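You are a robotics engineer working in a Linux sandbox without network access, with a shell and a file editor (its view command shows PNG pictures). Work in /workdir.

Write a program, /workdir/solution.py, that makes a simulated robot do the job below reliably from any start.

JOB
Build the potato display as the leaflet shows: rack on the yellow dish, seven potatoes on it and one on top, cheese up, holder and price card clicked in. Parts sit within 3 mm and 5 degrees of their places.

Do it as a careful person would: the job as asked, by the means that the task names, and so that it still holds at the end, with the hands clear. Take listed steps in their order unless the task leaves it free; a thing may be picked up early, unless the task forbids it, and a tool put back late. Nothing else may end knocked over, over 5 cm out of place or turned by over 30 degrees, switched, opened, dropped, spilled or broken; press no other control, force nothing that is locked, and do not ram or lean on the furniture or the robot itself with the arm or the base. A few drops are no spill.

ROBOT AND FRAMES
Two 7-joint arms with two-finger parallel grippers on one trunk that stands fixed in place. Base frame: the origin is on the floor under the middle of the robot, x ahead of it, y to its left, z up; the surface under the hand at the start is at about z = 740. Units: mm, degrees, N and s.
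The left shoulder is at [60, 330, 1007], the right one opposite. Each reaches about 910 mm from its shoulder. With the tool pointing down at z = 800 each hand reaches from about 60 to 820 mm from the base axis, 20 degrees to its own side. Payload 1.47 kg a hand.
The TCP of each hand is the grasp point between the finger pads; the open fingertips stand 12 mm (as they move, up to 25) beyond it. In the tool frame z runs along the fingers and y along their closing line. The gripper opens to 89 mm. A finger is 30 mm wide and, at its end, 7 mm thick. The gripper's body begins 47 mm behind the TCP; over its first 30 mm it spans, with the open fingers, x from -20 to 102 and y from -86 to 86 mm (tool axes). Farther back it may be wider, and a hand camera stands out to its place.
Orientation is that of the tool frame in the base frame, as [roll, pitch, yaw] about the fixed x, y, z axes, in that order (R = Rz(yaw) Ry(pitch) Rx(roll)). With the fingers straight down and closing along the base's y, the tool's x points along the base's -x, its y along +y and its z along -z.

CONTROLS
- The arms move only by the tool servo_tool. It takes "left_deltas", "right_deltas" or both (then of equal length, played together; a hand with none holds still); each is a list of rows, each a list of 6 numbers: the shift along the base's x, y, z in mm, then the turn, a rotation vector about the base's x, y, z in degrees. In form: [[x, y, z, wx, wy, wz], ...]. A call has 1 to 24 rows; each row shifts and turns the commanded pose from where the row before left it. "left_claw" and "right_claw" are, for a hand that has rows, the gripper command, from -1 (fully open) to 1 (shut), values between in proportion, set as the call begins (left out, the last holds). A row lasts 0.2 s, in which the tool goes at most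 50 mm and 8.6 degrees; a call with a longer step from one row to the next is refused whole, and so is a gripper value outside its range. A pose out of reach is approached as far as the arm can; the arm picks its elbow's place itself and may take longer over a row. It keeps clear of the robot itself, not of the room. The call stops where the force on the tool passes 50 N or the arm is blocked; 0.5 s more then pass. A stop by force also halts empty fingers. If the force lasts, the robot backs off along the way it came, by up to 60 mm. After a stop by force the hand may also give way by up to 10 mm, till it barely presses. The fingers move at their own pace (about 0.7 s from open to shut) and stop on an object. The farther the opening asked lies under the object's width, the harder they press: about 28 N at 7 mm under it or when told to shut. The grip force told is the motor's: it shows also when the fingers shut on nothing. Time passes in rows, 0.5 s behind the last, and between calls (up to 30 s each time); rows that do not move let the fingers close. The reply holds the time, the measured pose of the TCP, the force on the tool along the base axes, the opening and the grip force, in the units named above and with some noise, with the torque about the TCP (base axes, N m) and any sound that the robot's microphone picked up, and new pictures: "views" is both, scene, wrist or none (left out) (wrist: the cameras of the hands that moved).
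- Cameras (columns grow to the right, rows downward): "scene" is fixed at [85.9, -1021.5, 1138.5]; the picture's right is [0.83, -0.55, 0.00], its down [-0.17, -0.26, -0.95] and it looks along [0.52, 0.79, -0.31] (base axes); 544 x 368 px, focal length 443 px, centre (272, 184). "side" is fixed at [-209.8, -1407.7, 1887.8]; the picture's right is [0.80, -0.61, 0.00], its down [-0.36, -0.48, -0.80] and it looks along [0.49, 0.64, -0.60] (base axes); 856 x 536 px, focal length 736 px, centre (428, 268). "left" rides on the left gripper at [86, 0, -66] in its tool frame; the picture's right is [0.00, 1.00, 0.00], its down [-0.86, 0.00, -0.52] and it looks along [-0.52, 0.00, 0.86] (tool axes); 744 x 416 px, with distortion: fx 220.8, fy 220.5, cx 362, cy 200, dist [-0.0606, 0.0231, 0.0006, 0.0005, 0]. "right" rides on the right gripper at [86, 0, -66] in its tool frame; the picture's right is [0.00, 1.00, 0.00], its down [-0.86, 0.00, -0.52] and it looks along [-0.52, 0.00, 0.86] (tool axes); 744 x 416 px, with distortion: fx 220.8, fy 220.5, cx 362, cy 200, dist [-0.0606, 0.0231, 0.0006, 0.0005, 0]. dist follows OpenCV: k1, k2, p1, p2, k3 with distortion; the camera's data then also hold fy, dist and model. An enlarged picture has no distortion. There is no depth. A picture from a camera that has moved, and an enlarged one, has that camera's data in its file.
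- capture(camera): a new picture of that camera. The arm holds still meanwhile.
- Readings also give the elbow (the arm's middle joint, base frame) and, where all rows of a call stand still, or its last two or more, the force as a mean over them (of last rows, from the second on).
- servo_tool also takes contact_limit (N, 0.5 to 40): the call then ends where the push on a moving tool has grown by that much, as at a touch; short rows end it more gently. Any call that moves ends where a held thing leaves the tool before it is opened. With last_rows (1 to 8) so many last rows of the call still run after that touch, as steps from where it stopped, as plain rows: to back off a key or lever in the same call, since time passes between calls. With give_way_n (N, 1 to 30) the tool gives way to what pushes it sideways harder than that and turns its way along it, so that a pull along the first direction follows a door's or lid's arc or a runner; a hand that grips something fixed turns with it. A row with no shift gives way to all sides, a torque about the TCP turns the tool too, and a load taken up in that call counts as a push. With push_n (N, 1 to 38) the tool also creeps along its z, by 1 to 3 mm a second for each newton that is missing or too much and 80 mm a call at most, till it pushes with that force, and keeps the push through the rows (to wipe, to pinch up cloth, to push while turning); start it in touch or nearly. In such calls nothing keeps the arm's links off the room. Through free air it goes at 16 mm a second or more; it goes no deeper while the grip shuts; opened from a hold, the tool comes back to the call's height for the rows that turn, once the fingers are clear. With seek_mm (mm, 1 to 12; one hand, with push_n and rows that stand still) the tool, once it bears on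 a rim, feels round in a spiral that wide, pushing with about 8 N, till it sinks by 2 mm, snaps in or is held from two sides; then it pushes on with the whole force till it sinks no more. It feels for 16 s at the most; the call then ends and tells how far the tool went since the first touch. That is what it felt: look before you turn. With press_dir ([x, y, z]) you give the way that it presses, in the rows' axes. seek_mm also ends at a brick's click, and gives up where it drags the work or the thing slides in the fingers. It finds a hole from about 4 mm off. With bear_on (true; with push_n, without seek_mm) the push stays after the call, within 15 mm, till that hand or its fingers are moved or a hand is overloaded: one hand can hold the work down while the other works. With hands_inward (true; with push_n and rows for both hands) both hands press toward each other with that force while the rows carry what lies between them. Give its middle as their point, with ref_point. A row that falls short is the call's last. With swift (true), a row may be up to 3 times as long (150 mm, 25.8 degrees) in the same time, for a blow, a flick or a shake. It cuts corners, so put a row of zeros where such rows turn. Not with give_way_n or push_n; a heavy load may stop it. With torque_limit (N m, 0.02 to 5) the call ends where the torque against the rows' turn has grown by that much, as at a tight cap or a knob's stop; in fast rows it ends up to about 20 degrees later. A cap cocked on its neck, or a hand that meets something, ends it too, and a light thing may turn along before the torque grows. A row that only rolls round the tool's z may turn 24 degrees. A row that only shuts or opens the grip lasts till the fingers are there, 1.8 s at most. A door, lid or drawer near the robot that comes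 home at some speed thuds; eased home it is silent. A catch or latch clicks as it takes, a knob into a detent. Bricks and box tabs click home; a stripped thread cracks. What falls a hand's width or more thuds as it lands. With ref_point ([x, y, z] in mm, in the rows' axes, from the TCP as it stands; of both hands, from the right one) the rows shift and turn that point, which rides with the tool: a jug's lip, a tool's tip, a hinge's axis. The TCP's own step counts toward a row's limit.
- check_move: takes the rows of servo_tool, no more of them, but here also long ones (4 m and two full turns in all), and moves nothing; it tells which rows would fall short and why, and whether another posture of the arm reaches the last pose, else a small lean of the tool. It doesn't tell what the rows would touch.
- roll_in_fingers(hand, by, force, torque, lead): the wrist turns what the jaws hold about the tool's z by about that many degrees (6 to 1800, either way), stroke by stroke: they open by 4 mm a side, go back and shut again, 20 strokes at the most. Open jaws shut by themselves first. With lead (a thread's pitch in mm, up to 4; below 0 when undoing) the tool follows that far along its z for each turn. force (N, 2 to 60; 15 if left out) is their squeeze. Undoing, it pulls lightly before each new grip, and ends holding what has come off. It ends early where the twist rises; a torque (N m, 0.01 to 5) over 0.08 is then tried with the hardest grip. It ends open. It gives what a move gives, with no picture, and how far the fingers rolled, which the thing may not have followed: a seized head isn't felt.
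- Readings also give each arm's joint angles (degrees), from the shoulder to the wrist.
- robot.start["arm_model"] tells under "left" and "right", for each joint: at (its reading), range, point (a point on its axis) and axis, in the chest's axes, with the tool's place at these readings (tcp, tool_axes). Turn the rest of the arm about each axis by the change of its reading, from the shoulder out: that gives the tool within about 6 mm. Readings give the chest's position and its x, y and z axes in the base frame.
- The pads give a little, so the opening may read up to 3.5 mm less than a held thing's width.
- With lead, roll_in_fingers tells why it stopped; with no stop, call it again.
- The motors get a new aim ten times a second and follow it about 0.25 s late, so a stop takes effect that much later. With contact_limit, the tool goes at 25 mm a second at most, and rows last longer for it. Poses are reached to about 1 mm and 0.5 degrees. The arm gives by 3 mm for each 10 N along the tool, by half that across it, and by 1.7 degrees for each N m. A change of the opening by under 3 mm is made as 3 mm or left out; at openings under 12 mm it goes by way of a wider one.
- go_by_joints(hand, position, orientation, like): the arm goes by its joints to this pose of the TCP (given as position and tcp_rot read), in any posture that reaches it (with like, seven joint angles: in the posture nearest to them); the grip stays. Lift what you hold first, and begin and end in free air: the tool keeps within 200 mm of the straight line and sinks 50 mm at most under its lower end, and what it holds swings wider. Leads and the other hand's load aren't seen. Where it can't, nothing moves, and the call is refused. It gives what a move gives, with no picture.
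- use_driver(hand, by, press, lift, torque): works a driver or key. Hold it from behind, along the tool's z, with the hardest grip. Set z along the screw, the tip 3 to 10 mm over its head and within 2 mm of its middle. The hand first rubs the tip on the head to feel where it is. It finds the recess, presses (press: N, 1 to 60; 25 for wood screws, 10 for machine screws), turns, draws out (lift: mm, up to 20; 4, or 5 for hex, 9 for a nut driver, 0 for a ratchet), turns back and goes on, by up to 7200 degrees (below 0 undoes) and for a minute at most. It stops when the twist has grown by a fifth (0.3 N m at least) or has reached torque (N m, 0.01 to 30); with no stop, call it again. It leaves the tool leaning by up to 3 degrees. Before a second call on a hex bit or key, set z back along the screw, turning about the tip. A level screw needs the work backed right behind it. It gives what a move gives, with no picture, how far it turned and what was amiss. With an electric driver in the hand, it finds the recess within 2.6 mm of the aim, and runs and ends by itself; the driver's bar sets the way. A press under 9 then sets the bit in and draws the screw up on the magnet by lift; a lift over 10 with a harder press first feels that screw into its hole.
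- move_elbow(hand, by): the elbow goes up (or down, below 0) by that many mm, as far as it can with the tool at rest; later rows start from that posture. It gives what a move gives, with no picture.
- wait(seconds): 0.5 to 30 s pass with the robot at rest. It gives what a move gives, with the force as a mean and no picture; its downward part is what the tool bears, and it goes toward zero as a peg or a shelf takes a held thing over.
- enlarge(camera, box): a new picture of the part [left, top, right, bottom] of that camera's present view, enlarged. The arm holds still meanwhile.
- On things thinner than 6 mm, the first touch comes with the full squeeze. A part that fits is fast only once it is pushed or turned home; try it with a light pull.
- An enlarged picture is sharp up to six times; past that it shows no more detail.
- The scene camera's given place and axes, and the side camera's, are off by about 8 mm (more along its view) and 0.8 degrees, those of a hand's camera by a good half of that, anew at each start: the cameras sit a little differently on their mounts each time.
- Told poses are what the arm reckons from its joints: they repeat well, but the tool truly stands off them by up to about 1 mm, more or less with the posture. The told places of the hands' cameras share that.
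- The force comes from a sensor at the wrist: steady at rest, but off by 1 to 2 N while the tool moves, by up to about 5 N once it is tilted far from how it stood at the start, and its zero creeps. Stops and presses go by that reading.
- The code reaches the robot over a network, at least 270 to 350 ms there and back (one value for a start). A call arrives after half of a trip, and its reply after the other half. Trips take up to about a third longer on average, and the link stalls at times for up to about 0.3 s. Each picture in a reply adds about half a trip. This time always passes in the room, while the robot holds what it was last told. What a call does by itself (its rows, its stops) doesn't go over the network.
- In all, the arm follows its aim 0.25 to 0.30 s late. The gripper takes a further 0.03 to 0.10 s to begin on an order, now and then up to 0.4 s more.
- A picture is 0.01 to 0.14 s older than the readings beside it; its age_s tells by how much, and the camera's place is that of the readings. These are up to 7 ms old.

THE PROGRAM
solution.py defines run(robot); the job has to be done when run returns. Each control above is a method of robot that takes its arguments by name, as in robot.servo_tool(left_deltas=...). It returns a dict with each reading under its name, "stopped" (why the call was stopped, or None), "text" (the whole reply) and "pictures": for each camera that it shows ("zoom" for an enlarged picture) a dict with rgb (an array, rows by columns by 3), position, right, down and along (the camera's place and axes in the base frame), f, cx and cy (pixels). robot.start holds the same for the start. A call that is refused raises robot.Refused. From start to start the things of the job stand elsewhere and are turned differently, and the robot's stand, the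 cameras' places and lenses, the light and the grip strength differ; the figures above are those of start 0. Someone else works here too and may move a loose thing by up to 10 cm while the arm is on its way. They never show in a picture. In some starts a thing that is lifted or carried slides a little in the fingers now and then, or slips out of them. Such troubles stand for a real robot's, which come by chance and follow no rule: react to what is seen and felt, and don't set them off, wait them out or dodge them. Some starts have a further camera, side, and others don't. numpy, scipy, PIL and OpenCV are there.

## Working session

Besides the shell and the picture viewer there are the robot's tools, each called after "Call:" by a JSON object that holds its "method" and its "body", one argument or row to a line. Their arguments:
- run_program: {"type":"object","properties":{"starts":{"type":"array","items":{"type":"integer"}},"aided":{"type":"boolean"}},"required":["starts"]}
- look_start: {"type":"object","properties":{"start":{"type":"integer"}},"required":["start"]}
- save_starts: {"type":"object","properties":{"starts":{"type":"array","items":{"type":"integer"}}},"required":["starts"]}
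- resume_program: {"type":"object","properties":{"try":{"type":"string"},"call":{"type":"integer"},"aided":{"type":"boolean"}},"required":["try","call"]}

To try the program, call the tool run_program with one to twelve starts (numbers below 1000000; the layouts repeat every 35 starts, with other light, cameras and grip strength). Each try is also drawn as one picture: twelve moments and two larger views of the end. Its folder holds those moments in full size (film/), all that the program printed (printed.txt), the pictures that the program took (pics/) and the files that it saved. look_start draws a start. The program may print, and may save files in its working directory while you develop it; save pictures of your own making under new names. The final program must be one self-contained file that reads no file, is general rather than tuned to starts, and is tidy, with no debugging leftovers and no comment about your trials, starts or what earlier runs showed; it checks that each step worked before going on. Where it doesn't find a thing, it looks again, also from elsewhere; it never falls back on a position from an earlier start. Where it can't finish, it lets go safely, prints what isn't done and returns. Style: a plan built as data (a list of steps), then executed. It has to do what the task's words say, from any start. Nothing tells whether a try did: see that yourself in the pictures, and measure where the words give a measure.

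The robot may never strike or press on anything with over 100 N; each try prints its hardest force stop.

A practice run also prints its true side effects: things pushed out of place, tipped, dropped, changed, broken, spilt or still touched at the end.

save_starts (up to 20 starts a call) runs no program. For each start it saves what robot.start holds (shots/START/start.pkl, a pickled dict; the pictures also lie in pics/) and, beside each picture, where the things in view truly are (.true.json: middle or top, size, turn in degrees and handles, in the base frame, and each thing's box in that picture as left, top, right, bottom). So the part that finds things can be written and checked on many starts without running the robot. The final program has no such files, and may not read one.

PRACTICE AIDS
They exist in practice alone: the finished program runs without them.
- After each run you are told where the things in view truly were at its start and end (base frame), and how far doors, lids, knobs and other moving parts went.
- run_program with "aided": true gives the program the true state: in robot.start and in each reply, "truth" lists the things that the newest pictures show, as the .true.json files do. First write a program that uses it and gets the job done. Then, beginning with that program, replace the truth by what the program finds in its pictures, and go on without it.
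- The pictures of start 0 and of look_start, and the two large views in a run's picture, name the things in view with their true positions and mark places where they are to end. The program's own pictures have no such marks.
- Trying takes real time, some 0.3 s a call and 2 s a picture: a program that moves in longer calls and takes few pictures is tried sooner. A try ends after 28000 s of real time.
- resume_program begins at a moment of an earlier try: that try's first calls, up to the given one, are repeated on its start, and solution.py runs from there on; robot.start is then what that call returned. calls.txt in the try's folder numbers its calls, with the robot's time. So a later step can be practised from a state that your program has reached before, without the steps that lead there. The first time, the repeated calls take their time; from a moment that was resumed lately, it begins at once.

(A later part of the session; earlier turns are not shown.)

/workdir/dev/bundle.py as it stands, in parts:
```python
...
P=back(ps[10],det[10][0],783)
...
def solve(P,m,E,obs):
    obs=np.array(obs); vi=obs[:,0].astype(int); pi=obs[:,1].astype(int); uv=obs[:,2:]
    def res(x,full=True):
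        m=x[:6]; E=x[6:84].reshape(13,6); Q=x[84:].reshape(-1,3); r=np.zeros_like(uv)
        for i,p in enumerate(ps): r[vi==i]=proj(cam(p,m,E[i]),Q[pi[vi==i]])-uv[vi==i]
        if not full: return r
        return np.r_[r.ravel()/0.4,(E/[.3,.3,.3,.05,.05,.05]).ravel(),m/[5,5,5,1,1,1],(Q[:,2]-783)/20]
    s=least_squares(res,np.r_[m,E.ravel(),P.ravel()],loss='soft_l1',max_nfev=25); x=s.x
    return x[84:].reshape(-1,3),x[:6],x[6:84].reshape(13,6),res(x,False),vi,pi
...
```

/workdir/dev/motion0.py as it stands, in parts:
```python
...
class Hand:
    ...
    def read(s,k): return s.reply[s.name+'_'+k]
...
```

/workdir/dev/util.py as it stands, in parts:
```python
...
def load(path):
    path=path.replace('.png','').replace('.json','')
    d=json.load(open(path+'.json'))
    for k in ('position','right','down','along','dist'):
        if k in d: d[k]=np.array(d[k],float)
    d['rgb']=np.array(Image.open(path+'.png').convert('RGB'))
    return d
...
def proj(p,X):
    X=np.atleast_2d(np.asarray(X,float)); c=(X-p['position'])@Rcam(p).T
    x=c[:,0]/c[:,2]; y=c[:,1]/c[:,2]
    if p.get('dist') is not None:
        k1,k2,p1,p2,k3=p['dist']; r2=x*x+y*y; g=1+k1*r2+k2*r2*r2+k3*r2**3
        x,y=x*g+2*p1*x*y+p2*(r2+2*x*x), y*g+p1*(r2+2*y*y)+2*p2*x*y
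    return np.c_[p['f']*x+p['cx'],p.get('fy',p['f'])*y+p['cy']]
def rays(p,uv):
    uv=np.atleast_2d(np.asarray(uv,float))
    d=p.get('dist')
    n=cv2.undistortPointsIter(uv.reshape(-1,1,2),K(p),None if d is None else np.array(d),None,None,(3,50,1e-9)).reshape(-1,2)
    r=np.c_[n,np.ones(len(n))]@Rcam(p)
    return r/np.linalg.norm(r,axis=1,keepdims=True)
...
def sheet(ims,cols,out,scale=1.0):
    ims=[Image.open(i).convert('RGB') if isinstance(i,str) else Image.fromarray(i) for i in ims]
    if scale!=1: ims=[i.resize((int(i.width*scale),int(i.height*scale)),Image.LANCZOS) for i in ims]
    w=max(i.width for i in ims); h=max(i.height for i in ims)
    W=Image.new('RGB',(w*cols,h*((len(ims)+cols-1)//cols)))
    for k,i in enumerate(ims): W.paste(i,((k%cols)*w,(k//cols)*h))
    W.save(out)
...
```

View /workdir/pics/a.png

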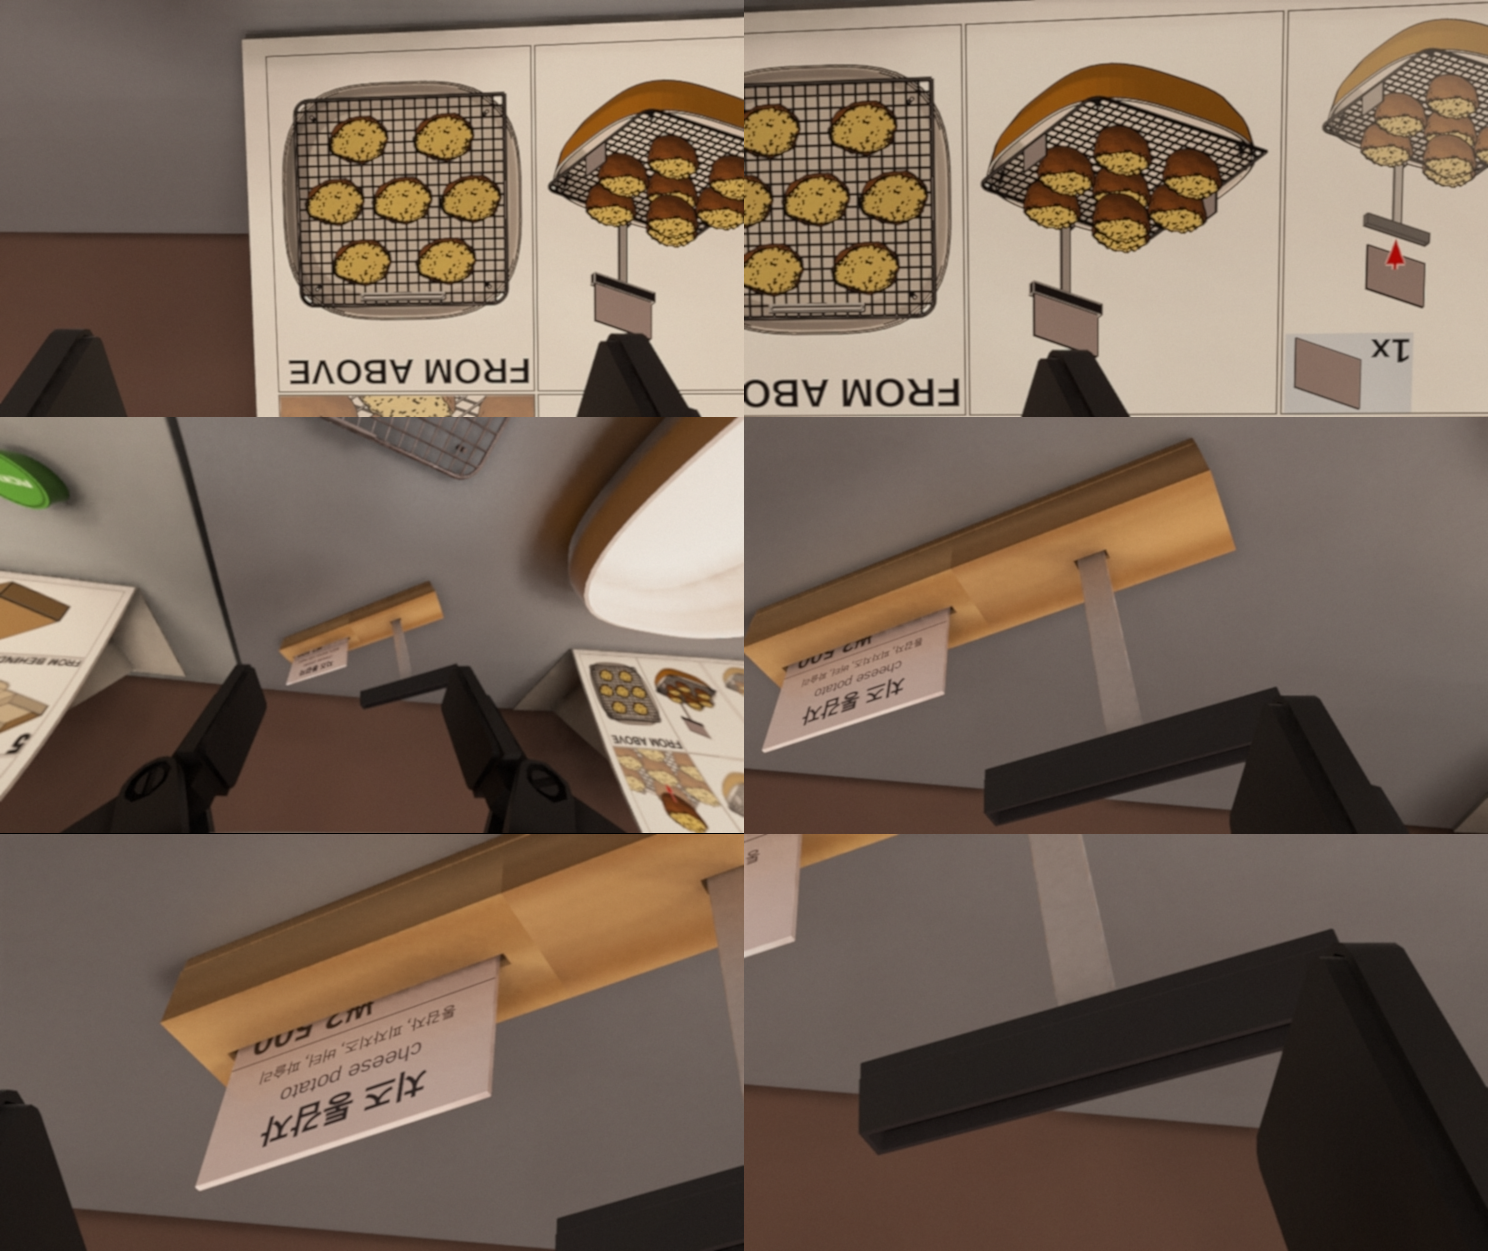

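```bash
cd /workdir/dev && sed -i "s/loss='soft_l1',max_nfev=25/loss='soft_l1',x_scale='jac',max_nfev=150/" bundle.py && time python bundle.py | grep rms && python - <<'EOF'
from util import *
b=np.load('bundle.npz'); P=b['P']; print(P.mean(0),b['m'])
# pixel convention: warp zoom into wide and find the shift
for run,w,z in [('008_start0','w10','z10'),('008_start0','w1','z1'),('008_start0','w12','z12'),('009_start1','rack_w','rack_z'),('009_start3','rack_w','rack_z'),('009_start4','dish_w','dish_z')]:
    W=load(f'../runs/{run}/{w}'); Z=load(f'../runs/{run}/{z}')
    h,wd=Z['rgb'].shape[:2]; U,V=np.meshgrid(np.arange(wd),np.arange(h))
    r=rays(Z,np.c_[U.ravel(),V.ravel()]); uv=proj(W,W['position']+r*100).reshape(h,wd,2).astype('f4')
    im=cv2.remap(W['rgb'],uv[...,0],uv[...,1],cv2.INTER_CUBIC).mean(2).astype('f4')
    s=Z['f']/W['f']; zz=cv2.GaussianBlur(Z['rgb'].mean(2).astype('f4'),(0,0),0.45*s)
    M=np.eye(2,3,dtype='f4'); cc,M=cv2.findTransformECC(zz,im,M,cv2.MOTION_AFFINE,(3,100,1e-7),None,1)
    c=M@[wd/2,h/2,1]-[wd/2,h/2]
    print(run,w,'scale',round(s,2),'shift zoom px',c.round(2),'expected if corner conv',round(0.5*s-0.5,2),M[:,:2].round(4).ravel(),W['f'],W['fy'],W['cx'],W['cy'],W['dist'],np.abs(W['along']-Z['along']).max())
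EOF
```

```text
rms 0.42412538872315325 0.08765001989763732 515 mount [ 3.54 -0.05  5.27 -0.14  0.18 -0.36]
rms 0.24278609955420247 0.08072095631911225 558 mount [ 3.57 -0.1   5.47 -0.15  0.16 -0.34]
rms 0.2045563103644418 0.08011160116012661 556 mount [ 3.58 -0.13  5.49 -0.16  0.16 -0.34]
[477.23589937  58.28876977 785.02444085] [ 3.57688785 -0.12756357  5.4881205  -0.16331241  0.1614458  -0.33730986]
008_start0 w10 scale 3.83 shift zoom px [-1.54 -1.76] expected if corner conv 1.41 [ 1.0002e+00 -8.0000e-04  1.0000e-04  1.0032e+00] 220.8 220.5 362.0 200.0 [-0.0606  0.0231  0.0006  0.0005  0.    ] 0.0
008_start0 w1 scale 3.83 shift zoom px [-1.29 -2.04] expected if corner conv 1.41 [ 0.9993  0.0017 -0.      1.0073] 220.8 220.5 362.0 200.0 [-0.0606  0.0231  0.0006  0.0005  0.    ] 0.0
008_start0 w12 scale 5.68 shift zoom px [-2.44 -2.63] expected if corner conv 2.34 [ 9.9570e-01 -1.0000e-03  2.4000e-03  1.0101e+00] 220.8 220.5 362.0 200.0 [-0.0606  0.0231  0.0006  0.0005  0.    ] 0.0
009_start1 rack_w scale 1.57 shift zoom px [-0.33 -0.42] expected if corner conv 0.28 [ 1.0004e+00 -2.0000e-04 -1.0000e-04  1.0006e+00] 220.8 220.5 362.0 200.0 [-0.0606  0.0231  0.0006  0.0005  0.    ] 0.0002999999999999999
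009_start3 rack_w scale 1.55 shift zoom px [-0.29 -0.42] expected if corner conv 0.28 [ 1.0006e+00 -1.0000e-04  4.0000e-04  1.0003e+00] 220.8 220.5 362.0 200.0 [-0.0606  0.0231  0.0006  0.0005  0.    ] 0.0002999999999999999
009_start4 dish_w scale 1.67 shift zoom px [-0.55 -0.49] expected if corner conv 0.33 [ 9.999e-01 -3.000e-04  1.000e-04  9.992e-01] 220.8 220.5 362.0 200.0 [-0.0606  0.0231  0.0006  0.0005  0.    ] 0.00010000000000000026
real	0m11.152s
user	0m17.128s
sys	0m0.122s
```

```bash
cd /workdir/dev && cat > align.py <<'EOF'
from util import *
from scipy.ndimage import map_coordinates, gaussian_filter
from scipy.optimize import minimize
b=np.load('bundle.npz'); P=b['P']-[476,61,0]; area=b['area']
im=np.array(Image.open('leaf_rect.png')).astype(float); S=5;E=145
D=gaussian_filter(np.clip(1-im[...,0]/190,0,1),1.5)
rot=lambda a:np.array([[np.cos(a),-np.sin(a)],[np.sin(a),np.cos(a)]])
Q=P[:,:2]@rot(np.radians(179)).T
inner=(Q[:,0]/24)**2+(Q[:,1]/16.5)**2<1
res=[]
for x,y in [(-47.4,69),(47.4,69),(-76,0),(0,0),(76,0),(-47.4,-69),(47.4,-69)]:
    def f(v):
        q=(1+v[3]/100)*Q[inner]@rot(np.radians(v[2])).T+v[:2]+[x,y]
        return -(map_coordinates(D,[(E-q[:,1])*S,(q[:,0]+E)*S],order=1)*np.minimum(area[inner],3)).sum()
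    best=min(((f(np.array([a,c,t,0])),a,c,t) for a in np.arange(-4,4,.5) for c in np.arange(-4,4,.5) for t in (-3,0,3)))
    r=minimize(f,[*best[1:],0],method='Nelder-Mead',options=dict(initial_simplex=np.array([*best[1:],0])+np.r_[np.zeros((1,4)),np.eye(4)*.5])); print(x,y,r.x.round(2),round(r.fun,1)); res.append(r.x)
v=np.mean(res,0); print(v)
q=Q@rot(np.radians(v[2])).T+v[:2]
out=cv2.resize(im[(E-35)*S:(E+35)*S,(E-40)*S:(E+40)*S].astype('u1'),None,fx=3,fy=3,interpolation=cv2.INTER_CUBIC)
for (x,y),a in zip(q,area): cv2.circle(out,(int((x+40)*15+1),int((35-y)*15+1)),int(15*np.sqrt(a/np.pi)),(0,0,255),2)
Image.fromarray(out).save('../pics/a.png')
np.save('model.npy',np.c_[q,P[:,2]-785,area,b['cnt'],b['rm']])
EOF
python align.py
```

```text
-47.4 69 [-0.76 -1.85  0.25 -1.99] -26.5
47.4 69 [-0.82 -1.83  0.29 -1.81] -26.6
-76 0 [-0.65 -1.85  0.25 -1.99] -27.9
0 0 [-0.7  -1.86  0.25 -1.8 ] -27.2
76 0 [-0.69 -1.89  0.26 -1.76] -27.5
-47.4 -69 [-0.77 -1.89  0.19 -1.8 ] -27.2
47.4 -69 [-0.79 -1.94  0.13 -1.63] -27.4
[-0.7398128  -1.87196399  0.22965116 -1.82636686]
```

View /workdir/pics/a.png

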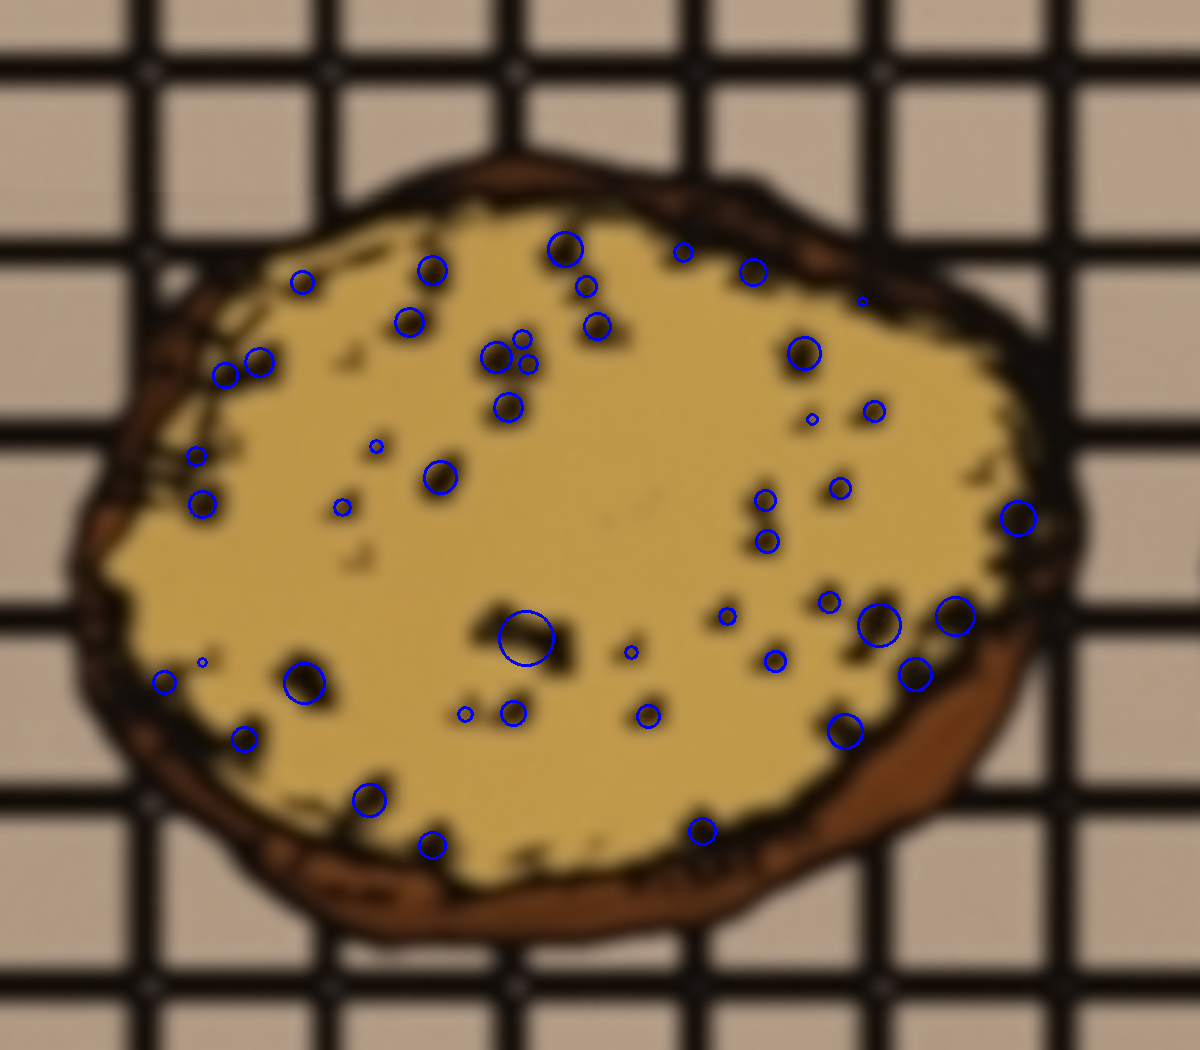

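```bash
cd /workdir/dev && python -c "
from util import *
for s in range(0,20,2):
    o=''
    for c in ('scene','right','left','side'):
        f=f'../shots/{s}/pics/000_{c}.json'
        if os.path.exists(f):
            d=json.load(open(f)); o+=f\" {c} {d['f']} {d.get('fy')} {d['cx']} {d['cy']}\"
    print(s,o)
sheet([load(f'../runs/009_start{s}/rack_z')['rgb'][:,150:600] for s in range(1,13)],4,'../pics/a.png')
"
```

```text
0  scene 443.2 None 272.0 184.0 right 220.8 220.5 362.0 200.0 left 220.8 220.5 362.0 200.0 side 736.3 None 428.0 268.0
2  scene 484.6 None 272.0 184.0 right 220.8 220.5 362.0 200.0 left 220.8 220.5 362.0 200.0 side 681.0 None 428.0 268.0
4  scene 467.6 None 272.0 184.0 right 220.8 220.5 362.0 200.0 left 220.8 220.5 362.0 200.0 side 595.3 None 428.0 268.0
6  scene 443.3 None 272.0 184.0 right 220.8 220.5 362.0 200.0 left 220.8 220.5 362.0 200.0 side 736.3 None 428.0 268.0
8  scene 505.5 None 272.0 184.0 right 220.8 220.5 362.0 200.0 left 220.8 220.5 362.0 200.0 side 736.3 None 428.0 268.0
10  scene 505.5 None 272.0 184.0 right 220.8 220.5 362.0 200.0 left 220.8 220.5 362.0 200.0 side 550.6 None 428.0 268.0
12  scene 505.5 None 272.0 184.0 right 220.8 220.5 362.0 200.0 left 220.8 220.5 362.0 200.0 side 606.5 None 428.0 268.0
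14  scene 505.5 None 272.0 184.0 right 220.8 220.5 362.0 200.0 left 220.8 220.5 362.0 200.0 side 736.3 None 428.0 268.0
16  scene 505.5 None 272.0 184.0 right 220.8 220.5 362.0 200.0 left 220.8 220.5 362.0 200.0 side 736.3 None 428.0 268.0
18  scene 505.5 None 272.0 184.0 right 220.8 220.5 362.0 200.0 left 220.8 220.5 362.0 200.0 side 677.2 None 428.0 268.0
```

View /workdir/pics/a.png

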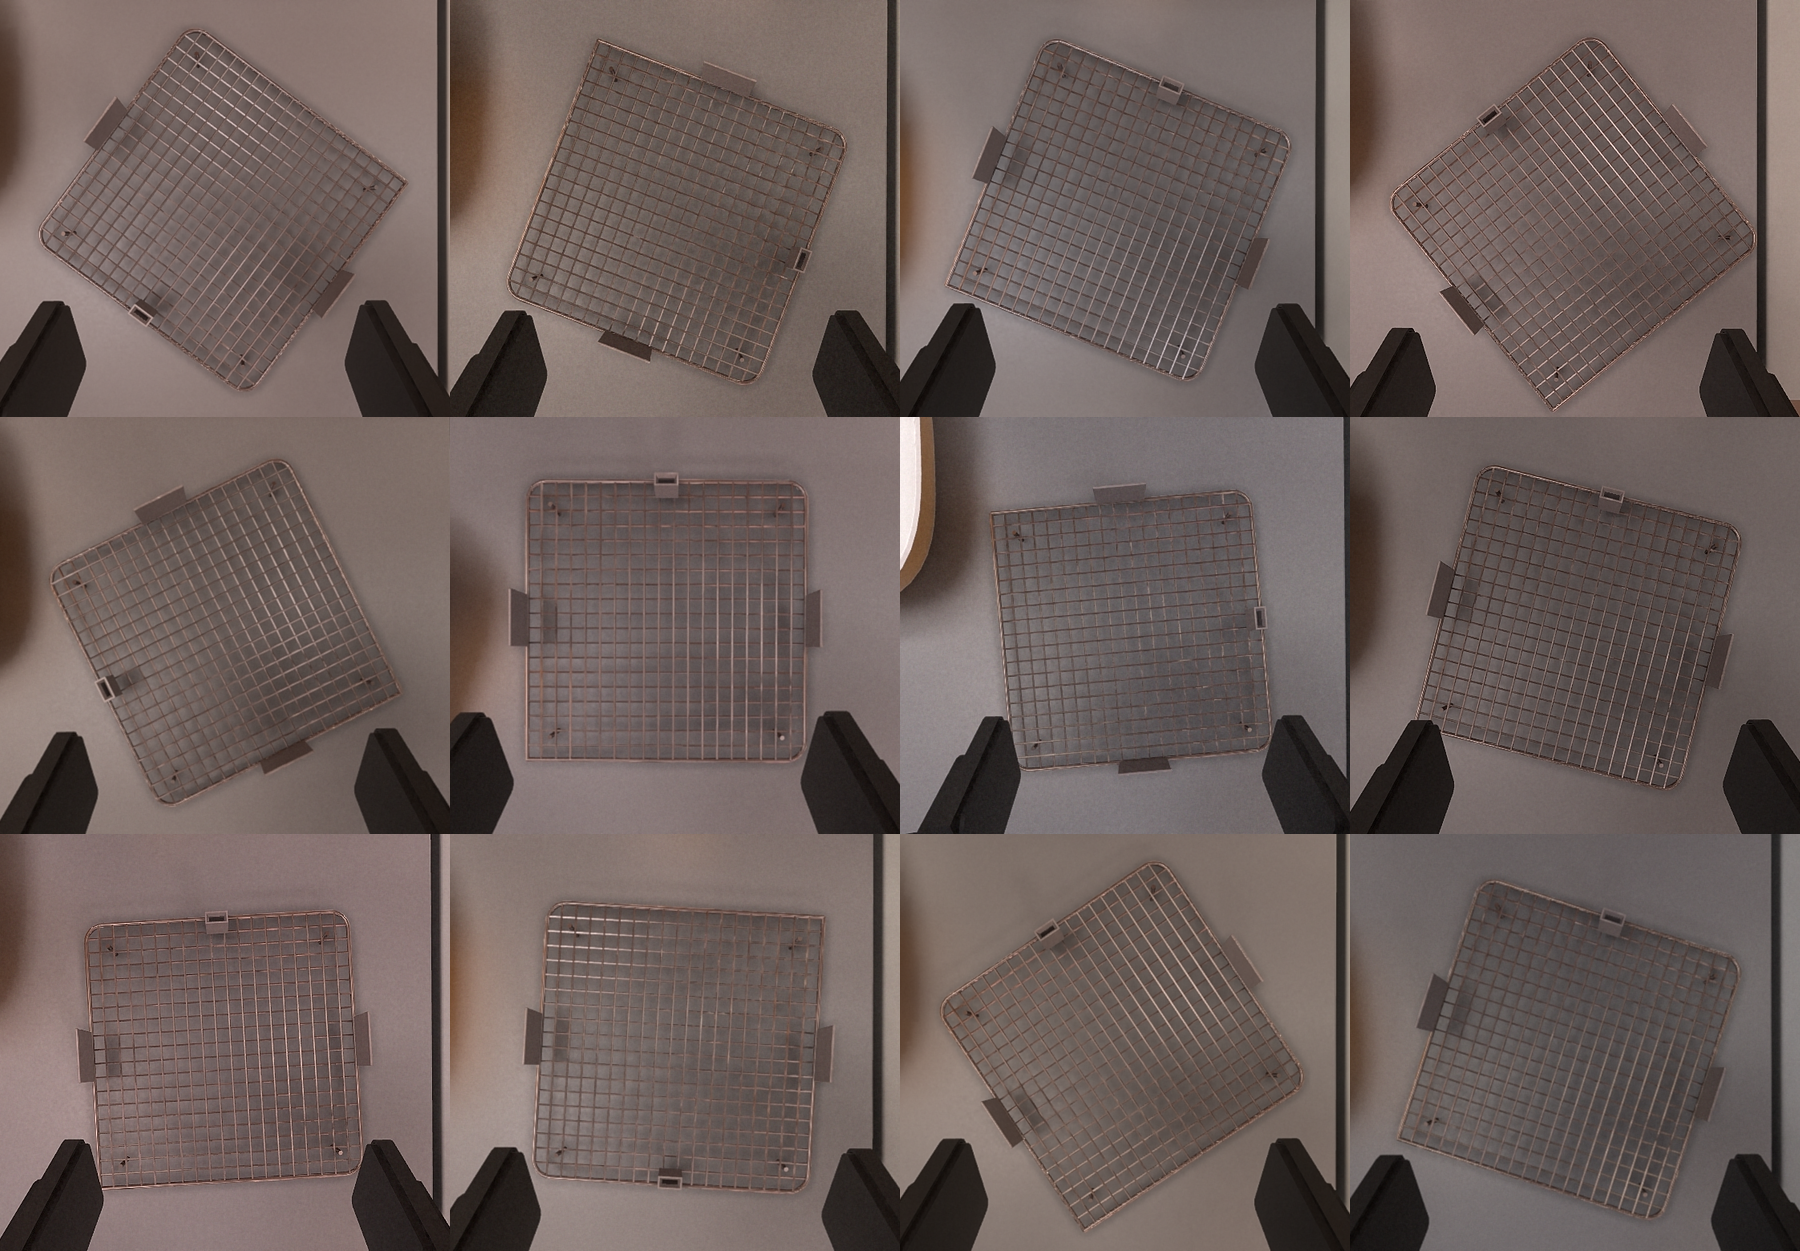

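```bash
cd /workdir/dev && python - <<'EOF'
import numpy as np
m=np.load('model.npy'); ok=(m[:,5]<0.6)&(m[:,3]>0.6)&(m[:,4]>=10)
m=m[ok]; m=m[np.argsort(m[:,0])]
s='SPECKS = np.array([\n'
for k in range(0,len(m),4): s+='    '+' '.join('(%.2f, %.2f, %.2f),'%tuple(r[:3]) for r in m[k:k+4])+'\n'
print(s+'])',len(m)); open('specks.txt','w').write(s+'])\n')
EOF
cat > p1_geom.py <<'EOF'


# ---------------------------------------------------------------- geometry

def turn(axis, degrees):
    return Rotation.from_euler(axis, degrees, degrees=True).as_matrix()


def frame(axes=np.eye(3), origin=(0, 0, 0)):
    pose = np.eye(4)
    pose[:3, :3], pose[:3, 3] = axes, origin
    return pose


def level(x, y, z, yaw=0):
    """An upright pose."""
    return frame(turn('z', yaw), (x, y, z))


def twist(values):
    """The pose given by three shifts and a rotation vector."""
    return frame(Rotation.from_rotvec(values[3:], degrees=True).as_matrix(), values[:3])


def shifted(pose, x=0, y=0, z=0):
    """The pose moved along the base's axes."""
    return level(x, y, z) @ pose


def apply(pose, points):
    return np.asarray(points, float) @ pose[:3, :3].T + pose[:3, 3]


def wrap(angle, period=360):
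    return (angle + period / 2) % period - period / 2


def yaw_of(pose):
    return np.degrees(np.arctan2(pose[1, 0] - pose[0, 1], pose[0, 0] + pose[1, 1]))


def tilt_of(pose):
    return np.degrees(np.arccos(np.clip(pose[2, 2], -1, 1)))


def upright(pose, z=None):
    return level(pose[0, 3], pose[1, 3], pose[2, 3] if z is None else z, yaw_of(pose))


def apart(a, b):
    """Level distance between two poses."""
    return norm(a[:2, 3] - b[:2, 3])


def angle_between(a, b):
    return np.degrees(Rotation.from_matrix(a[:3, :3].T @ b[:3, :3]).magnitude())


def line(start, end, count):
    return np.linspace(start, end, count)


class View:
    """A picture and the place of its camera."""

    def __init__(self, picture, mount=np.eye(4)):
        self.rgb = np.asarray(picture['rgb'])[..., :3].astype(np.float32)
        axes = np.array([picture['right'], picture['down'], picture['along']], float).T
        self.told = frame(Rotation.from_matrix(axes).as_matrix(), picture['position'])
        self.pose = self.told @ mount
        self.focal = np.array([picture['f'], picture.get('fy') or picture['f']], float)
        self.centre = np.array([picture['cx'], picture['cy']], float) - 0.5
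        self.lens = np.zeros(5) if picture.get('dist') is None else np.array(picture['dist'], float)

    def project(self, points, camera=None):
        local = apply(inv(self.pose if camera is None else camera), points)
        depth = np.maximum(local[..., 2], 1e-3)
        x, y = np.clip(local[..., 0] / depth, -9, 9), np.clip(local[..., 1] / depth, -9, 9)
        k1, k2, p1, p2, k3 = self.lens
        r2 = x * x + y * y
        gain = 1 + r2 * (k1 + r2 * (k2 + r2 * k3))
        bent = [x * gain + 2 * p1 * x * y + p2 * (r2 + 2 * x * x), y * gain + p1 * (r2 + 2 * y * y) + 2 * p2 * x * y]
        return np.stack(bent, -1) * self.focal + self.centre

    def rays(self, pixels):
        plain = ((np.asarray(pixels, float) - self.centre) / self.focal).reshape(-1, 1, 2)
        plain = cv2.undistortPointsIter(plain, np.eye(3), self.lens, None, None, (3, 30, 1e-8))
        return np.c_[plain.reshape(-1, 2), np.ones(len(plain))] @ self.pose[:3, :3].T

    def on_plane(self, pixels, plane):
        """Where the pixels lie on the x-y plane of a pose, in that pose's axes."""
        eye, rays = apply(inv(plane), self.pose[:3, 3]), self.rays(pixels) @ plane[:3, :3]
        return eye[:2] - rays[:, :2] * eye[2] / rays[:, 2:]

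    def scale(self, point):
        """Pixels to the millimetre at a point."""
        return self.focal[0] / max(apply(inv(self.pose), point)[2], 20)

    def sample(self, image, points):
        """The image's values at a 2-D array of points; NaN outside the picture."""
        pixels = np.clip(self.project(points), -9, 9999).astype(np.float32)
        return cv2.remap(image.astype(np.float32), pixels, None, cv2.INTER_LINEAR, borderValue=(np.nan,) * 4)

    def plan(self, image, plane, half, step):
        """The image redrawn on a plane: rows along its x, columns along its y."""
        x, y = (np.arange(-h, h + step / 2, step) for h in half)
        grid = np.stack([*np.meshgrid(x, y, indexing='ij'), np.zeros((len(x), len(y)))], -1)
        return self.sample(image, apply(plane, grid))
EOF
cat > p2_potato.py <<'EOF'


# ---------------------------------------------------------------- seeing potatoes

def find_specks(view, scale):
    """Pixel positions of the dark green specks on cheese."""
    image = cv2.GaussianBlur(view.rgb, (0, 0), max(0.6, 0.16 * scale)) + 4
    size = max(int(4.5 * scale) | 1, 5)
    disc = cv2.getStructuringElement(cv2.MORPH_ELLIPSE, (size, size))
    red, green = (cv2.morphologyEx(image[..., k], cv2.MORPH_CLOSE, disc) for k in (0, 1))
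    blue = cv2.blur(image[..., 2], (size, size))
    dark = 1 - image[..., 0] / red
    mask = (dark > 0.24) & (image[..., 1] / image[..., 0] > green / red) & (blue < 0.72 * red) & (red > 45)
    count, labels, stats, _ = cv2.connectedComponentsWithStats(mask.astype(np.uint8))
    rows, columns = np.nonzero(mask)
    label, weight = labels[mask], dark[mask] - 0.15
    total = np.bincount(label, weight, count) + 1e-9
    centres = np.c_[np.bincount(label, weight * columns, count), np.bincount(label, weight * rows, count)]
    area = stats[:, cv2.CC_STAT_AREA] / scale ** 2
    return (centres / total[:, None])[(area > 0.25) & (area < 20) & (total > 1e-6)]


def vote_shift(view, pixels, guess, radius):
    """The shift in the guess's plane that puts most of the pattern on specks, and its votes."""
    shifts = (view.on_plane(pixels, guess)[:, None] - SPECKS[:, :2]).reshape(-1, 2)
    bins = 2 * int(radius) + 1
    votes = np.histogram2d(*shifts.T, bins=bins, range=[(-bins / 2, bins / 2)] * 2)[0]
    votes = cv2.GaussianBlur(votes, (0, 0), 0.8, borderType=cv2.BORDER_CONSTANT)
    x, y = np.unravel_index(votes.argmax(), votes.shape)
    return votes.max(), guess @ level(x - bins // 2, y - bins // 2, 0)


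def match_specks(view, pixels, pose, scale):
    """Refines a potato's pose; returns it with the pattern's points and the pixels matched to them."""
    tree = cKDTree(pixels)
    for gate in (2.5, 1.8, 1.2, 0.8, 0.5, 0.4):
        distance, nearest = tree.query(view.project(apply(pose, SPECKS)))
        points, seen = SPECKS[distance < gate * scale], pixels[nearest[distance < gate * scale]]
        if len(points) < 8:
            break

        def misfit(change):
            error = (view.project(apply(pose @ twist(change), points)) - seen).ravel() / scale
            return np.r_[error, change * 0.02]

        pose = pose @ twist(least_squares(misfit, np.zeros(6), loss='cauchy', f_scale=gate / 3, max_nfev=8).x)
    return pose, points, seen


def see_potato(view, guesses, radius):
    """The pose of the potato near one of the guesses (or None), and the matches that it rests on."""
    scale = view.scale(guesses[0][:3, 3])
    pixels = find_specks(view, scale)
    if len(pixels) >= 14:
        ranked = sorted((vote_shift(view, pixels, guess, radius) for guess in guesses), key=lambda v: -v[0])
        best = None
        for _, start in ranked[:8]:
            found = match_specks(view, pixels, start, scale)
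            if best is None or len(found[1]) > len(best[1]):
                best = found
            if len(best[1]) >= 26:
                break
        if len(best[1]) >= 17:
            return best
    return None, None, None


def any_way_round(point):
    return [level(*point, yaw) for yaw in range(0, 360, 4)]


def leaning(pose):
    """Guesses for a potato that may have turned a little in the fingers."""
    return [pose @ twist([0, 0, 0, roll, pitch, yaw])
            for pitch in (0, -6, 6, -12, 12, -18, 18) for yaw in (0, -5, 5, -10, 10) for roll in (0, -8, 8)]
EOF
cat > p0_head.py <<'EOF'
import cv2
import numpy as np
from numpy.linalg import inv, norm
from scipy.optimize import least_squares
from scipy.spatial import cKDTree
from scipy.spatial.transform import Rotation

EOF
cat specks.txt >> p0_head.py
cat > lib.py <<'EOF'
import glob as _g, os as _o
for _f in sorted(_g.glob(_o.path.dirname(_o.path.abspath(__file__))+'/p[0-9]*_*.py')): exec(compile(open(_f).read(),_f,'exec'))
from util import load, sheet, truth
from PIL import Image
import time, json, glob, os
np.set_printoptions(suppress=True,linewidth=170,precision=2)
def tr(p,name,near=None):
    T=[t for t in (p.get('truth') or []) if t['name']==name]
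    if near is not None: T.sort(key=lambda t:np.hypot(*(np.array(t['centre'][:2])-near[:2])))
    return T[0] if T else None
def tcp_of(p): return frame(Rotation.from_euler('xyz',p['rot'],degrees=True).as_matrix(),p['tcp'])
def draw(view,pts,im=None,col=(0,255,0),k=1):
    if im is None: im=cv2.resize(view.rgb.astype('u1'),None,fx=k,fy=k,interpolation=cv2.INTER_CUBIC)
    for u,v in (view.project(np.reshape(pts,(-1,3)))+0.5)*k-0.5:
        if -5<u<5000 and -5<v<5000: cv2.circle(im,(int(u*16),int(v*16)),14,col,-1,cv2.LINE_AA,4)
    return im
EOF
cat > t_pot.py <<'EOF'
from lib import *
for f in sorted(glob.glob('../runs/009_start*/pot*_[abd].json')):
    p=load(f); v=View(p); T=tcp_of(p); t=tr(p,'cheese potato',T[:3,3])
    if t is None or np.hypot(*(np.array(t['centre'][:2])-T[:2,3]))>30: print(f,'none near'); t=None
    c=np.array(t['centre'])+[0,0,21] if t else T[:3,3]
    t0=time.time()
    if f.endswith('b.json') and t: g=leaning(level(*T[:2,3],T[2,3]+5,t['yaw'])); P,pts,seen=see_potato(v,g,14)
    else: P,pts,seen=see_potato(v,any_way_round(c+[8,-6,0]),30)
    if P is None: print(f[8:],'FAIL',t); continue
    e=v.project(apply(P,pts))-seen
    print(f[12:-5],len(pts),'rms %.2f'%np.sqrt((e**2).mean()),(P[:3,3]-c).round(1),'dyaw %.1f tilt %.1f/%d'%(wrap(yaw_of(P)-t['yaw']),tilt_of(P),t['tilt']),'%.2fs'%(time.time()-t0))
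EOF
python t_pot.py
```

```text
SPECKS = np.array([
    (-29.10, -10.43, 1.13), (-26.98, 4.61, -0.56), (-26.58, 1.42, -0.73), (-25.06, 10.02, -0.39),
    (-23.79, -14.21, -0.33), (-22.75, 10.89, -1.10), (-19.91, 16.21, 0.17), (-19.79, -10.53, -1.53),
    (-17.23, 1.25, -0.74), (-15.44, -18.29, -0.93), (-14.97, 5.33, -0.46), (-12.78, 13.59, -1.05),
    (-11.20, -21.28, 0.15), (-11.20, 17.04, 0.01), (-10.70, 3.22, -0.03), (-6.97, 11.25, -0.71),
    (-6.20, 7.87, 0.52), (-5.82, -12.51, -0.35), (-5.22, 12.42, -0.90), (-4.94, -7.53, 0.06),
    (-4.85, 10.79, -0.65), (-2.39, 18.46, -0.55), (-0.99, 16.00, -1.09), (-0.22, 13.31, -0.98),
    (3.14, -12.67, 0.07), (5.49, 18.26, -0.58), (6.74, -20.35, 0.75), (8.40, -6.05, 0.48),
    (10.96, 1.68, 0.94), (11.10, -1.01, 0.80), (11.66, -9.02, 0.01), (13.59, 11.51, -0.50),
    (15.22, -5.07, 0.64), (15.99, 2.47, 0.85), (18.25, 7.62, 0.10), (18.57, -6.66, 0.48),
    (20.98, -9.88, 1.74), (23.60, -6.00, 1.64), (27.82, 0.50, 1.50),
]) 39
start1/pot0_a 38 rms 0.20 [-0.7  1.5 -2.5] dyaw -0.4 tilt 0.1/0 0.06s
start1/pot0_b 34 rms 0.45 [ 0.  -0.8 -2.4] dyaw -0.5 tilt 0.2/0 0.07s
start1/pot0_d 35 rms 0.35 [-0.2 -0.7 -2.7] dyaw -0.4 tilt 0.1/0 0.06s
start1/pot1_a 38 rms 0.29 [-1.2  1.5 -2.8] dyaw -0.4 tilt 0.3/0 0.06s
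start1/pot1_b 35 rms 0.48 [ 0.5 -0.9 -1.8] dyaw 0.1 tilt 0.6/1 0.07s
start1/pot1_d 35 rms 0.29 [-0.6 -0.7 -2.3] dyaw 0.2 tilt 0.1/0 0.06s
start10/pot0_a 37 rms 0.29 [ 1.2 -5.4  6.9] dyaw -0.1 tilt 0.8/0 0.06s
start10/pot0_b 33 rms 0.54 [4.3 3.4 7.4] dyaw 0.3 tilt 0.6/0 0.08s
start10/pot0_d 35 rms 0.29 [4.3 2.9 7.1] dyaw 0.3 tilt 0.5/0 0.06s
start10/pot1_a 37 rms 0.24 [ 1.4 -5.4  6.8] dyaw -0.2 tilt 0.7/0 0.06s
start10/pot1_b 34 rms 0.41 [4.6 2.6 7.6] dyaw 0.6 tilt 0.5/0 0.08s
start10/pot1_d 37 rms 0.29 [4.  3.  7.4] dyaw 0.7 tilt 0.3/0 0.06s
start10/pot2_a 39 rms 0.23 [ 0.1 -5.3  7.1] dyaw -0.1 tilt 0.7/0 0.06s
start10/pot2_b 33 rms 0.42 [4.3 2.2 7.5] dyaw 0.4 tilt 0.4/1 0.08s
start10/pot2_d 36 rms 0.27 [4.4 3.1 7.2] dyaw 0.5 tilt 0.6/0 0.06s
start11/pot0_a 35 rms 0.19 [ 1.8 -1.   0.8] dyaw -0.2 tilt 0.2/0 0.06s
start11/pot0_b 34 rms 0.48 [0.8 1.3 0.6] dyaw -0.0 tilt 0.3/0 0.07s
start11/pot0_d 36 rms 0.31 [0.8 0.7 0.6] dyaw -0.1 tilt 0.0/0 0.05s
start12/pot0_a 37 rms 0.18 [ 0.7 -0.9  6.3] dyaw 0.1 tilt 0.3/0 0.06s
start12/pot0_b 34 rms 0.44 [-0.5  1.9  7.3] dyaw 0.1 tilt 0.3/1 0.12s
start12/pot0_d 34 rms 0.21 [-1.1  1.9  6.5] dyaw 0.2 tilt 0.4/0 0.06s
start12/pot1_a 39 rms 0.23 [ 1.1 -1.3  6.2] dyaw 0.1 tilt 0.4/0 0.06s
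start12/pot1_b 33 rms 0.52 [-0.6  1.3  6.7] dyaw 0.1 tilt 0.3/0 0.07s
start12/pot1_d 38 rms 0.30 [-1.4  2.3  7.1] dyaw 0.1 tilt 0.3/0 0.06s
start12/pot2_a 37 rms 0.23 [ 0.7 -1.   6.1] dyaw 0.1 tilt 0.3/0 0.06s
../runs/009_start12/pot2_b.json none near
009_start12/pot2_b.json FAIL None
../runs/009_start12/pot2_d.json none near
009_start12/pot2_d.json FAIL None
start2/pot0_a 35 rms 0.25 [-1.4 -4.4  0.4] dyaw -0.0 tilt 0.4/0 0.06s
../runs/009_start2/pot0_b.json none near
009_start2/pot0_b.json FAIL None
../runs/009_start2/pot0_d.json none near
009_start2/pot0_d.json FAIL None
start2/pot1_a 38 rms 0.30 [-2.3 -4.2  0.7] dyaw -0.0 tilt 0.5/0 0.06s
start2/pot1_b 34 rms 0.49 [ 4.7 -2.   0.9] dyaw -0.4 tilt 0.5/0 0.07s
start2/pot1_d 36 rms 0.34 [ 4.  -3.   1.1] dyaw -0.3 tilt 0.7/0 0.05s
start2/pot2_a 39 rms 0.22 [-2.3 -5.1  0.5] dyaw -0.5 tilt 0.4/0 0.06s
start2/pot2_b 34 rms 0.48 [ 4.9 -3.   1.1] dyaw 0.1 tilt 2.4/3 0.07s
start2/pot2_d 37 rms 0.33 [ 4.3 -2.8  1.1] dyaw 0.2 tilt 0.5/0 0.06s
start2/pot3_a 39 rms 0.25 [-0.2 -1.2  0.7] dyaw -0.0 tilt 0.3/0 0.05s
start2/pot3_b 34 rms 0.44 [-1.3 -0.3  1.1] dyaw 0.3 tilt 0.2/0 0.07s
start2/pot3_d 36 rms 0.28 [-0.6 -0.   1.4] dyaw 0.3 tilt 0.3/0 0.06s
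start3/pot0_a 38 rms 0.17 [-0.2 -0.9 -1.9] dyaw -0.2 tilt 0.5/0 0.06s
start3/pot0_b 34 rms 0.50 [ 2.6 -0.1 -0.7] dyaw -0.3 tilt 0.4/0 0.07s
start3/pot0_d 35 rms 0.27 [ 1.7 -0.1 -1.2] dyaw -0.3 tilt 0.4/0 0.06s
start3/pot1_a 38 rms 0.27 [-0.4 -0.9 -1.5] dyaw -0.2 tilt 0.4/0 0.06s
start3/pot1_b 35 rms 0.46 [ 2.  -0.3 -1.5] dyaw -0.7 tilt 0.2/0 0.07s
start3/pot1_d 36 rms 0.29 [ 2.1  0.2 -1.3] dyaw -0.6 tilt 0.2/0 0.06s
start3/pot2_a 37 rms 0.20 [-0.  -0.3 -1.5] dyaw -0.2 tilt 0.7/0 0.06s
start3/pot2_b 35 rms 0.49 [ 3.  -0.5 -1.6] dyaw -0.4 tilt 0.3/0 0.07s
start3/pot2_d 37 rms 0.27 [ 2.2 -0.5 -1.3] dyaw -0.4 tilt 0.3/0 0.06s
start4/pot0_a 36 rms 0.24 [-6.4 -0.9  3.6] dyaw 0.0 tilt 0.4/0 0.06s
start4/pot0_b 35 rms 0.51 [ 1.  -6.4  3.8] dyaw -0.4 tilt 0.7/1 0.07s
start4/pot0_d 36 rms 0.31 [ 1.4 -7.1  3.6] dyaw -0.2 tilt 0.5/0 0.05s
start4/pot1_a 37 rms 0.26 [-6.7 -1.3  3.1] dyaw 0.1 tilt 0.6/0 0.06s
start4/pot1_b 34 rms 0.57 [ 1.3 -6.6  3.4] dyaw -0.2 tilt 0.5/0 0.07s
start4/pot1_d 34 rms 0.26 [ 1.2 -7.   3.6] dyaw -0.1 tilt 0.6/0 0.06s
start4/pot2_a 38 rms 0.27 [-5.9 -1.3  3.3] dyaw 0.1 tilt 0.3/0 0.06s
start4/pot2_b 34 rms 0.44 [ 1.3 -6.   3.8] dyaw 0.2 tilt 0.6/0 0.07s
start4/pot2_d 34 rms 0.25 [ 1.  -6.9  4. ] dyaw -0.7 tilt 0.3/0 0.06s
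start5/pot0_a 36 rms 0.30 [-6.  -2.7 -1.9] dyaw 1.0 tilt 0.4/0 0.06s
start5/pot0_b 31 rms 0.60 [ 4.3 -7.  -2.3] dyaw 0.2 tilt 6.8/7 0.07s
start5/pot0_d 35 rms 0.32 [ 3.4 -5.  -1.6] dyaw 0.2 tilt 0.5/0 0.06s
start5/pot1_a 35 rms 0.22 [-5.4 -2.1 -2. ] dyaw 0.9 tilt 0.2/0 0.05s
start5/pot1_b 32 rms 0.43 [ 4.6 -5.4 -1.5] dyaw 0.6 tilt 3.7/3 0.07s
start5/pot1_d 37 rms 0.35 [ 3.3 -5.1 -1.5] dyaw 0.7 tilt 0.2/0 0.05s
start5/pot2_a 35 rms 0.30 [-5.5 -2.6 -2.2] dyaw 0.9 tilt 0.4/0 0.05s
../runs/009_start5/pot2_b.json none near
009_start5/pot2_b.json FAIL None
../runs/009_start5/pot2_d.json none near
009_start5/pot2_d.json FAIL None
start6/pot0_a 39 rms 0.19 [8.7 5.5 5.5] dyaw 0.6 tilt 0.1/0 0.06s
start6/pot0_b 34 rms 0.46 [-3.2  9.8  5.9] dyaw -0.0 tilt 0.2/0 0.07s
../runs/009_start6/pot0_d.json none near
009_start6/pot0_d.json FAIL None
start6/pot1_a 38 rms 0.34 [8.7 4.3 5.6] dyaw 0.6 tilt 0.1/0 0.06s
start6/pot1_b 35 rms 0.54 [-2.7  9.3  6.1] dyaw 0.7 tilt 2.5/3 0.07s
../runs/009_start6/pot1_d.json none near
009_start6/pot1_d.json FAIL None
start7/pot0_a 37 rms 0.25 [ -8.2  -7.9 -12.1] dyaw 0.7 tilt 0.3/0 0.06s
start7/pot0_b 34 rms 0.35 [  8.2  -8.  -11.4] dyaw 0.4 tilt 0.1/0 0.11s
start7/pot0_d 37 rms 0.39 [  7.8  -7.9 -11.9] dyaw 0.5 tilt 0.3/0 0.06s
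start7/pot1_a 39 rms 0.24 [-10.   -7.  -11.9] dyaw 0.7 tilt 0.5/0 0.05s
start7/pot1_b 34 rms 0.48 [  8.4  -7.9 -11.5] dyaw 0.5 tilt 0.6/0 0.11s
start7/pot1_d 35 rms 0.26 [  8.6  -8.1 -12.1] dyaw 0.5 tilt 0.3/0 0.06s
start8/pot0_a 36 rms 0.18 [ 3.3 -7.9  0.8] dyaw 0.8 tilt 0.4/0 0.06s
start8/pot0_b 34 rms 0.45 [6.4 0.1 0.9] dyaw 0.6 tilt 0.3/0 0.07s
start8/pot0_d 35 rms 0.30 [ 6.6 -0.1  0.3] dyaw 0.7 tilt 0.3/0 0.05s
start8/pot1_a 39 rms 0.20 [ 2.2 -7.8  0.4] dyaw 0.9 tilt 0.6/0 0.06s
start8/pot1_b 34 rms 0.52 [6.2 0.6 0.9] dyaw 0.1 tilt 0.1/0 0.07s
start8/pot1_d 38 rms 0.27 [6.4 0.4 0.5] dyaw 0.1 tilt 0.3/0 0.06s
start8/pot2_a 38 rms 0.23 [ 2.4 -8.   0.4] dyaw 0.9 tilt 0.5/0 0.06s
start8/pot2_b 33 rms 0.42 [6.5 1.  1. ] dyaw 0.5 tilt 0.6/0 0.07s
start8/pot2_d 38 rms 0.33 [6.2 0.9 0.8] dyaw 0.5 tilt 0.4/0 0.06s
start8/pot3_a 36 rms 0.23 [ 4.7 -3.9  0.3] dyaw 0.9 tilt 0.4/0 0.05s
start8/pot3_b 36 rms 0.43 [-2.6 -4.7  1. ] dyaw 0.7 tilt 1.1/1 0.07s
start8/pot3_d 36 rms 0.24 [-3.3 -4.6  1.1] dyaw 0.6 tilt 0.5/0 0.06s
start9/pot0_a 37 rms 0.26 [-6.  -3.9 -5.2] dyaw -0.0 tilt 0.6/0 0.06s
start9/pot0_b 35 rms 0.53 [ 2.5 -6.  -4.3] dyaw -0.5 tilt 0.8/0 0.07s
start9/pot0_d 35 rms 0.31 [ 2.  -6.4 -5. ] dyaw -0.3 tilt 0.6/0 0.05s
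```

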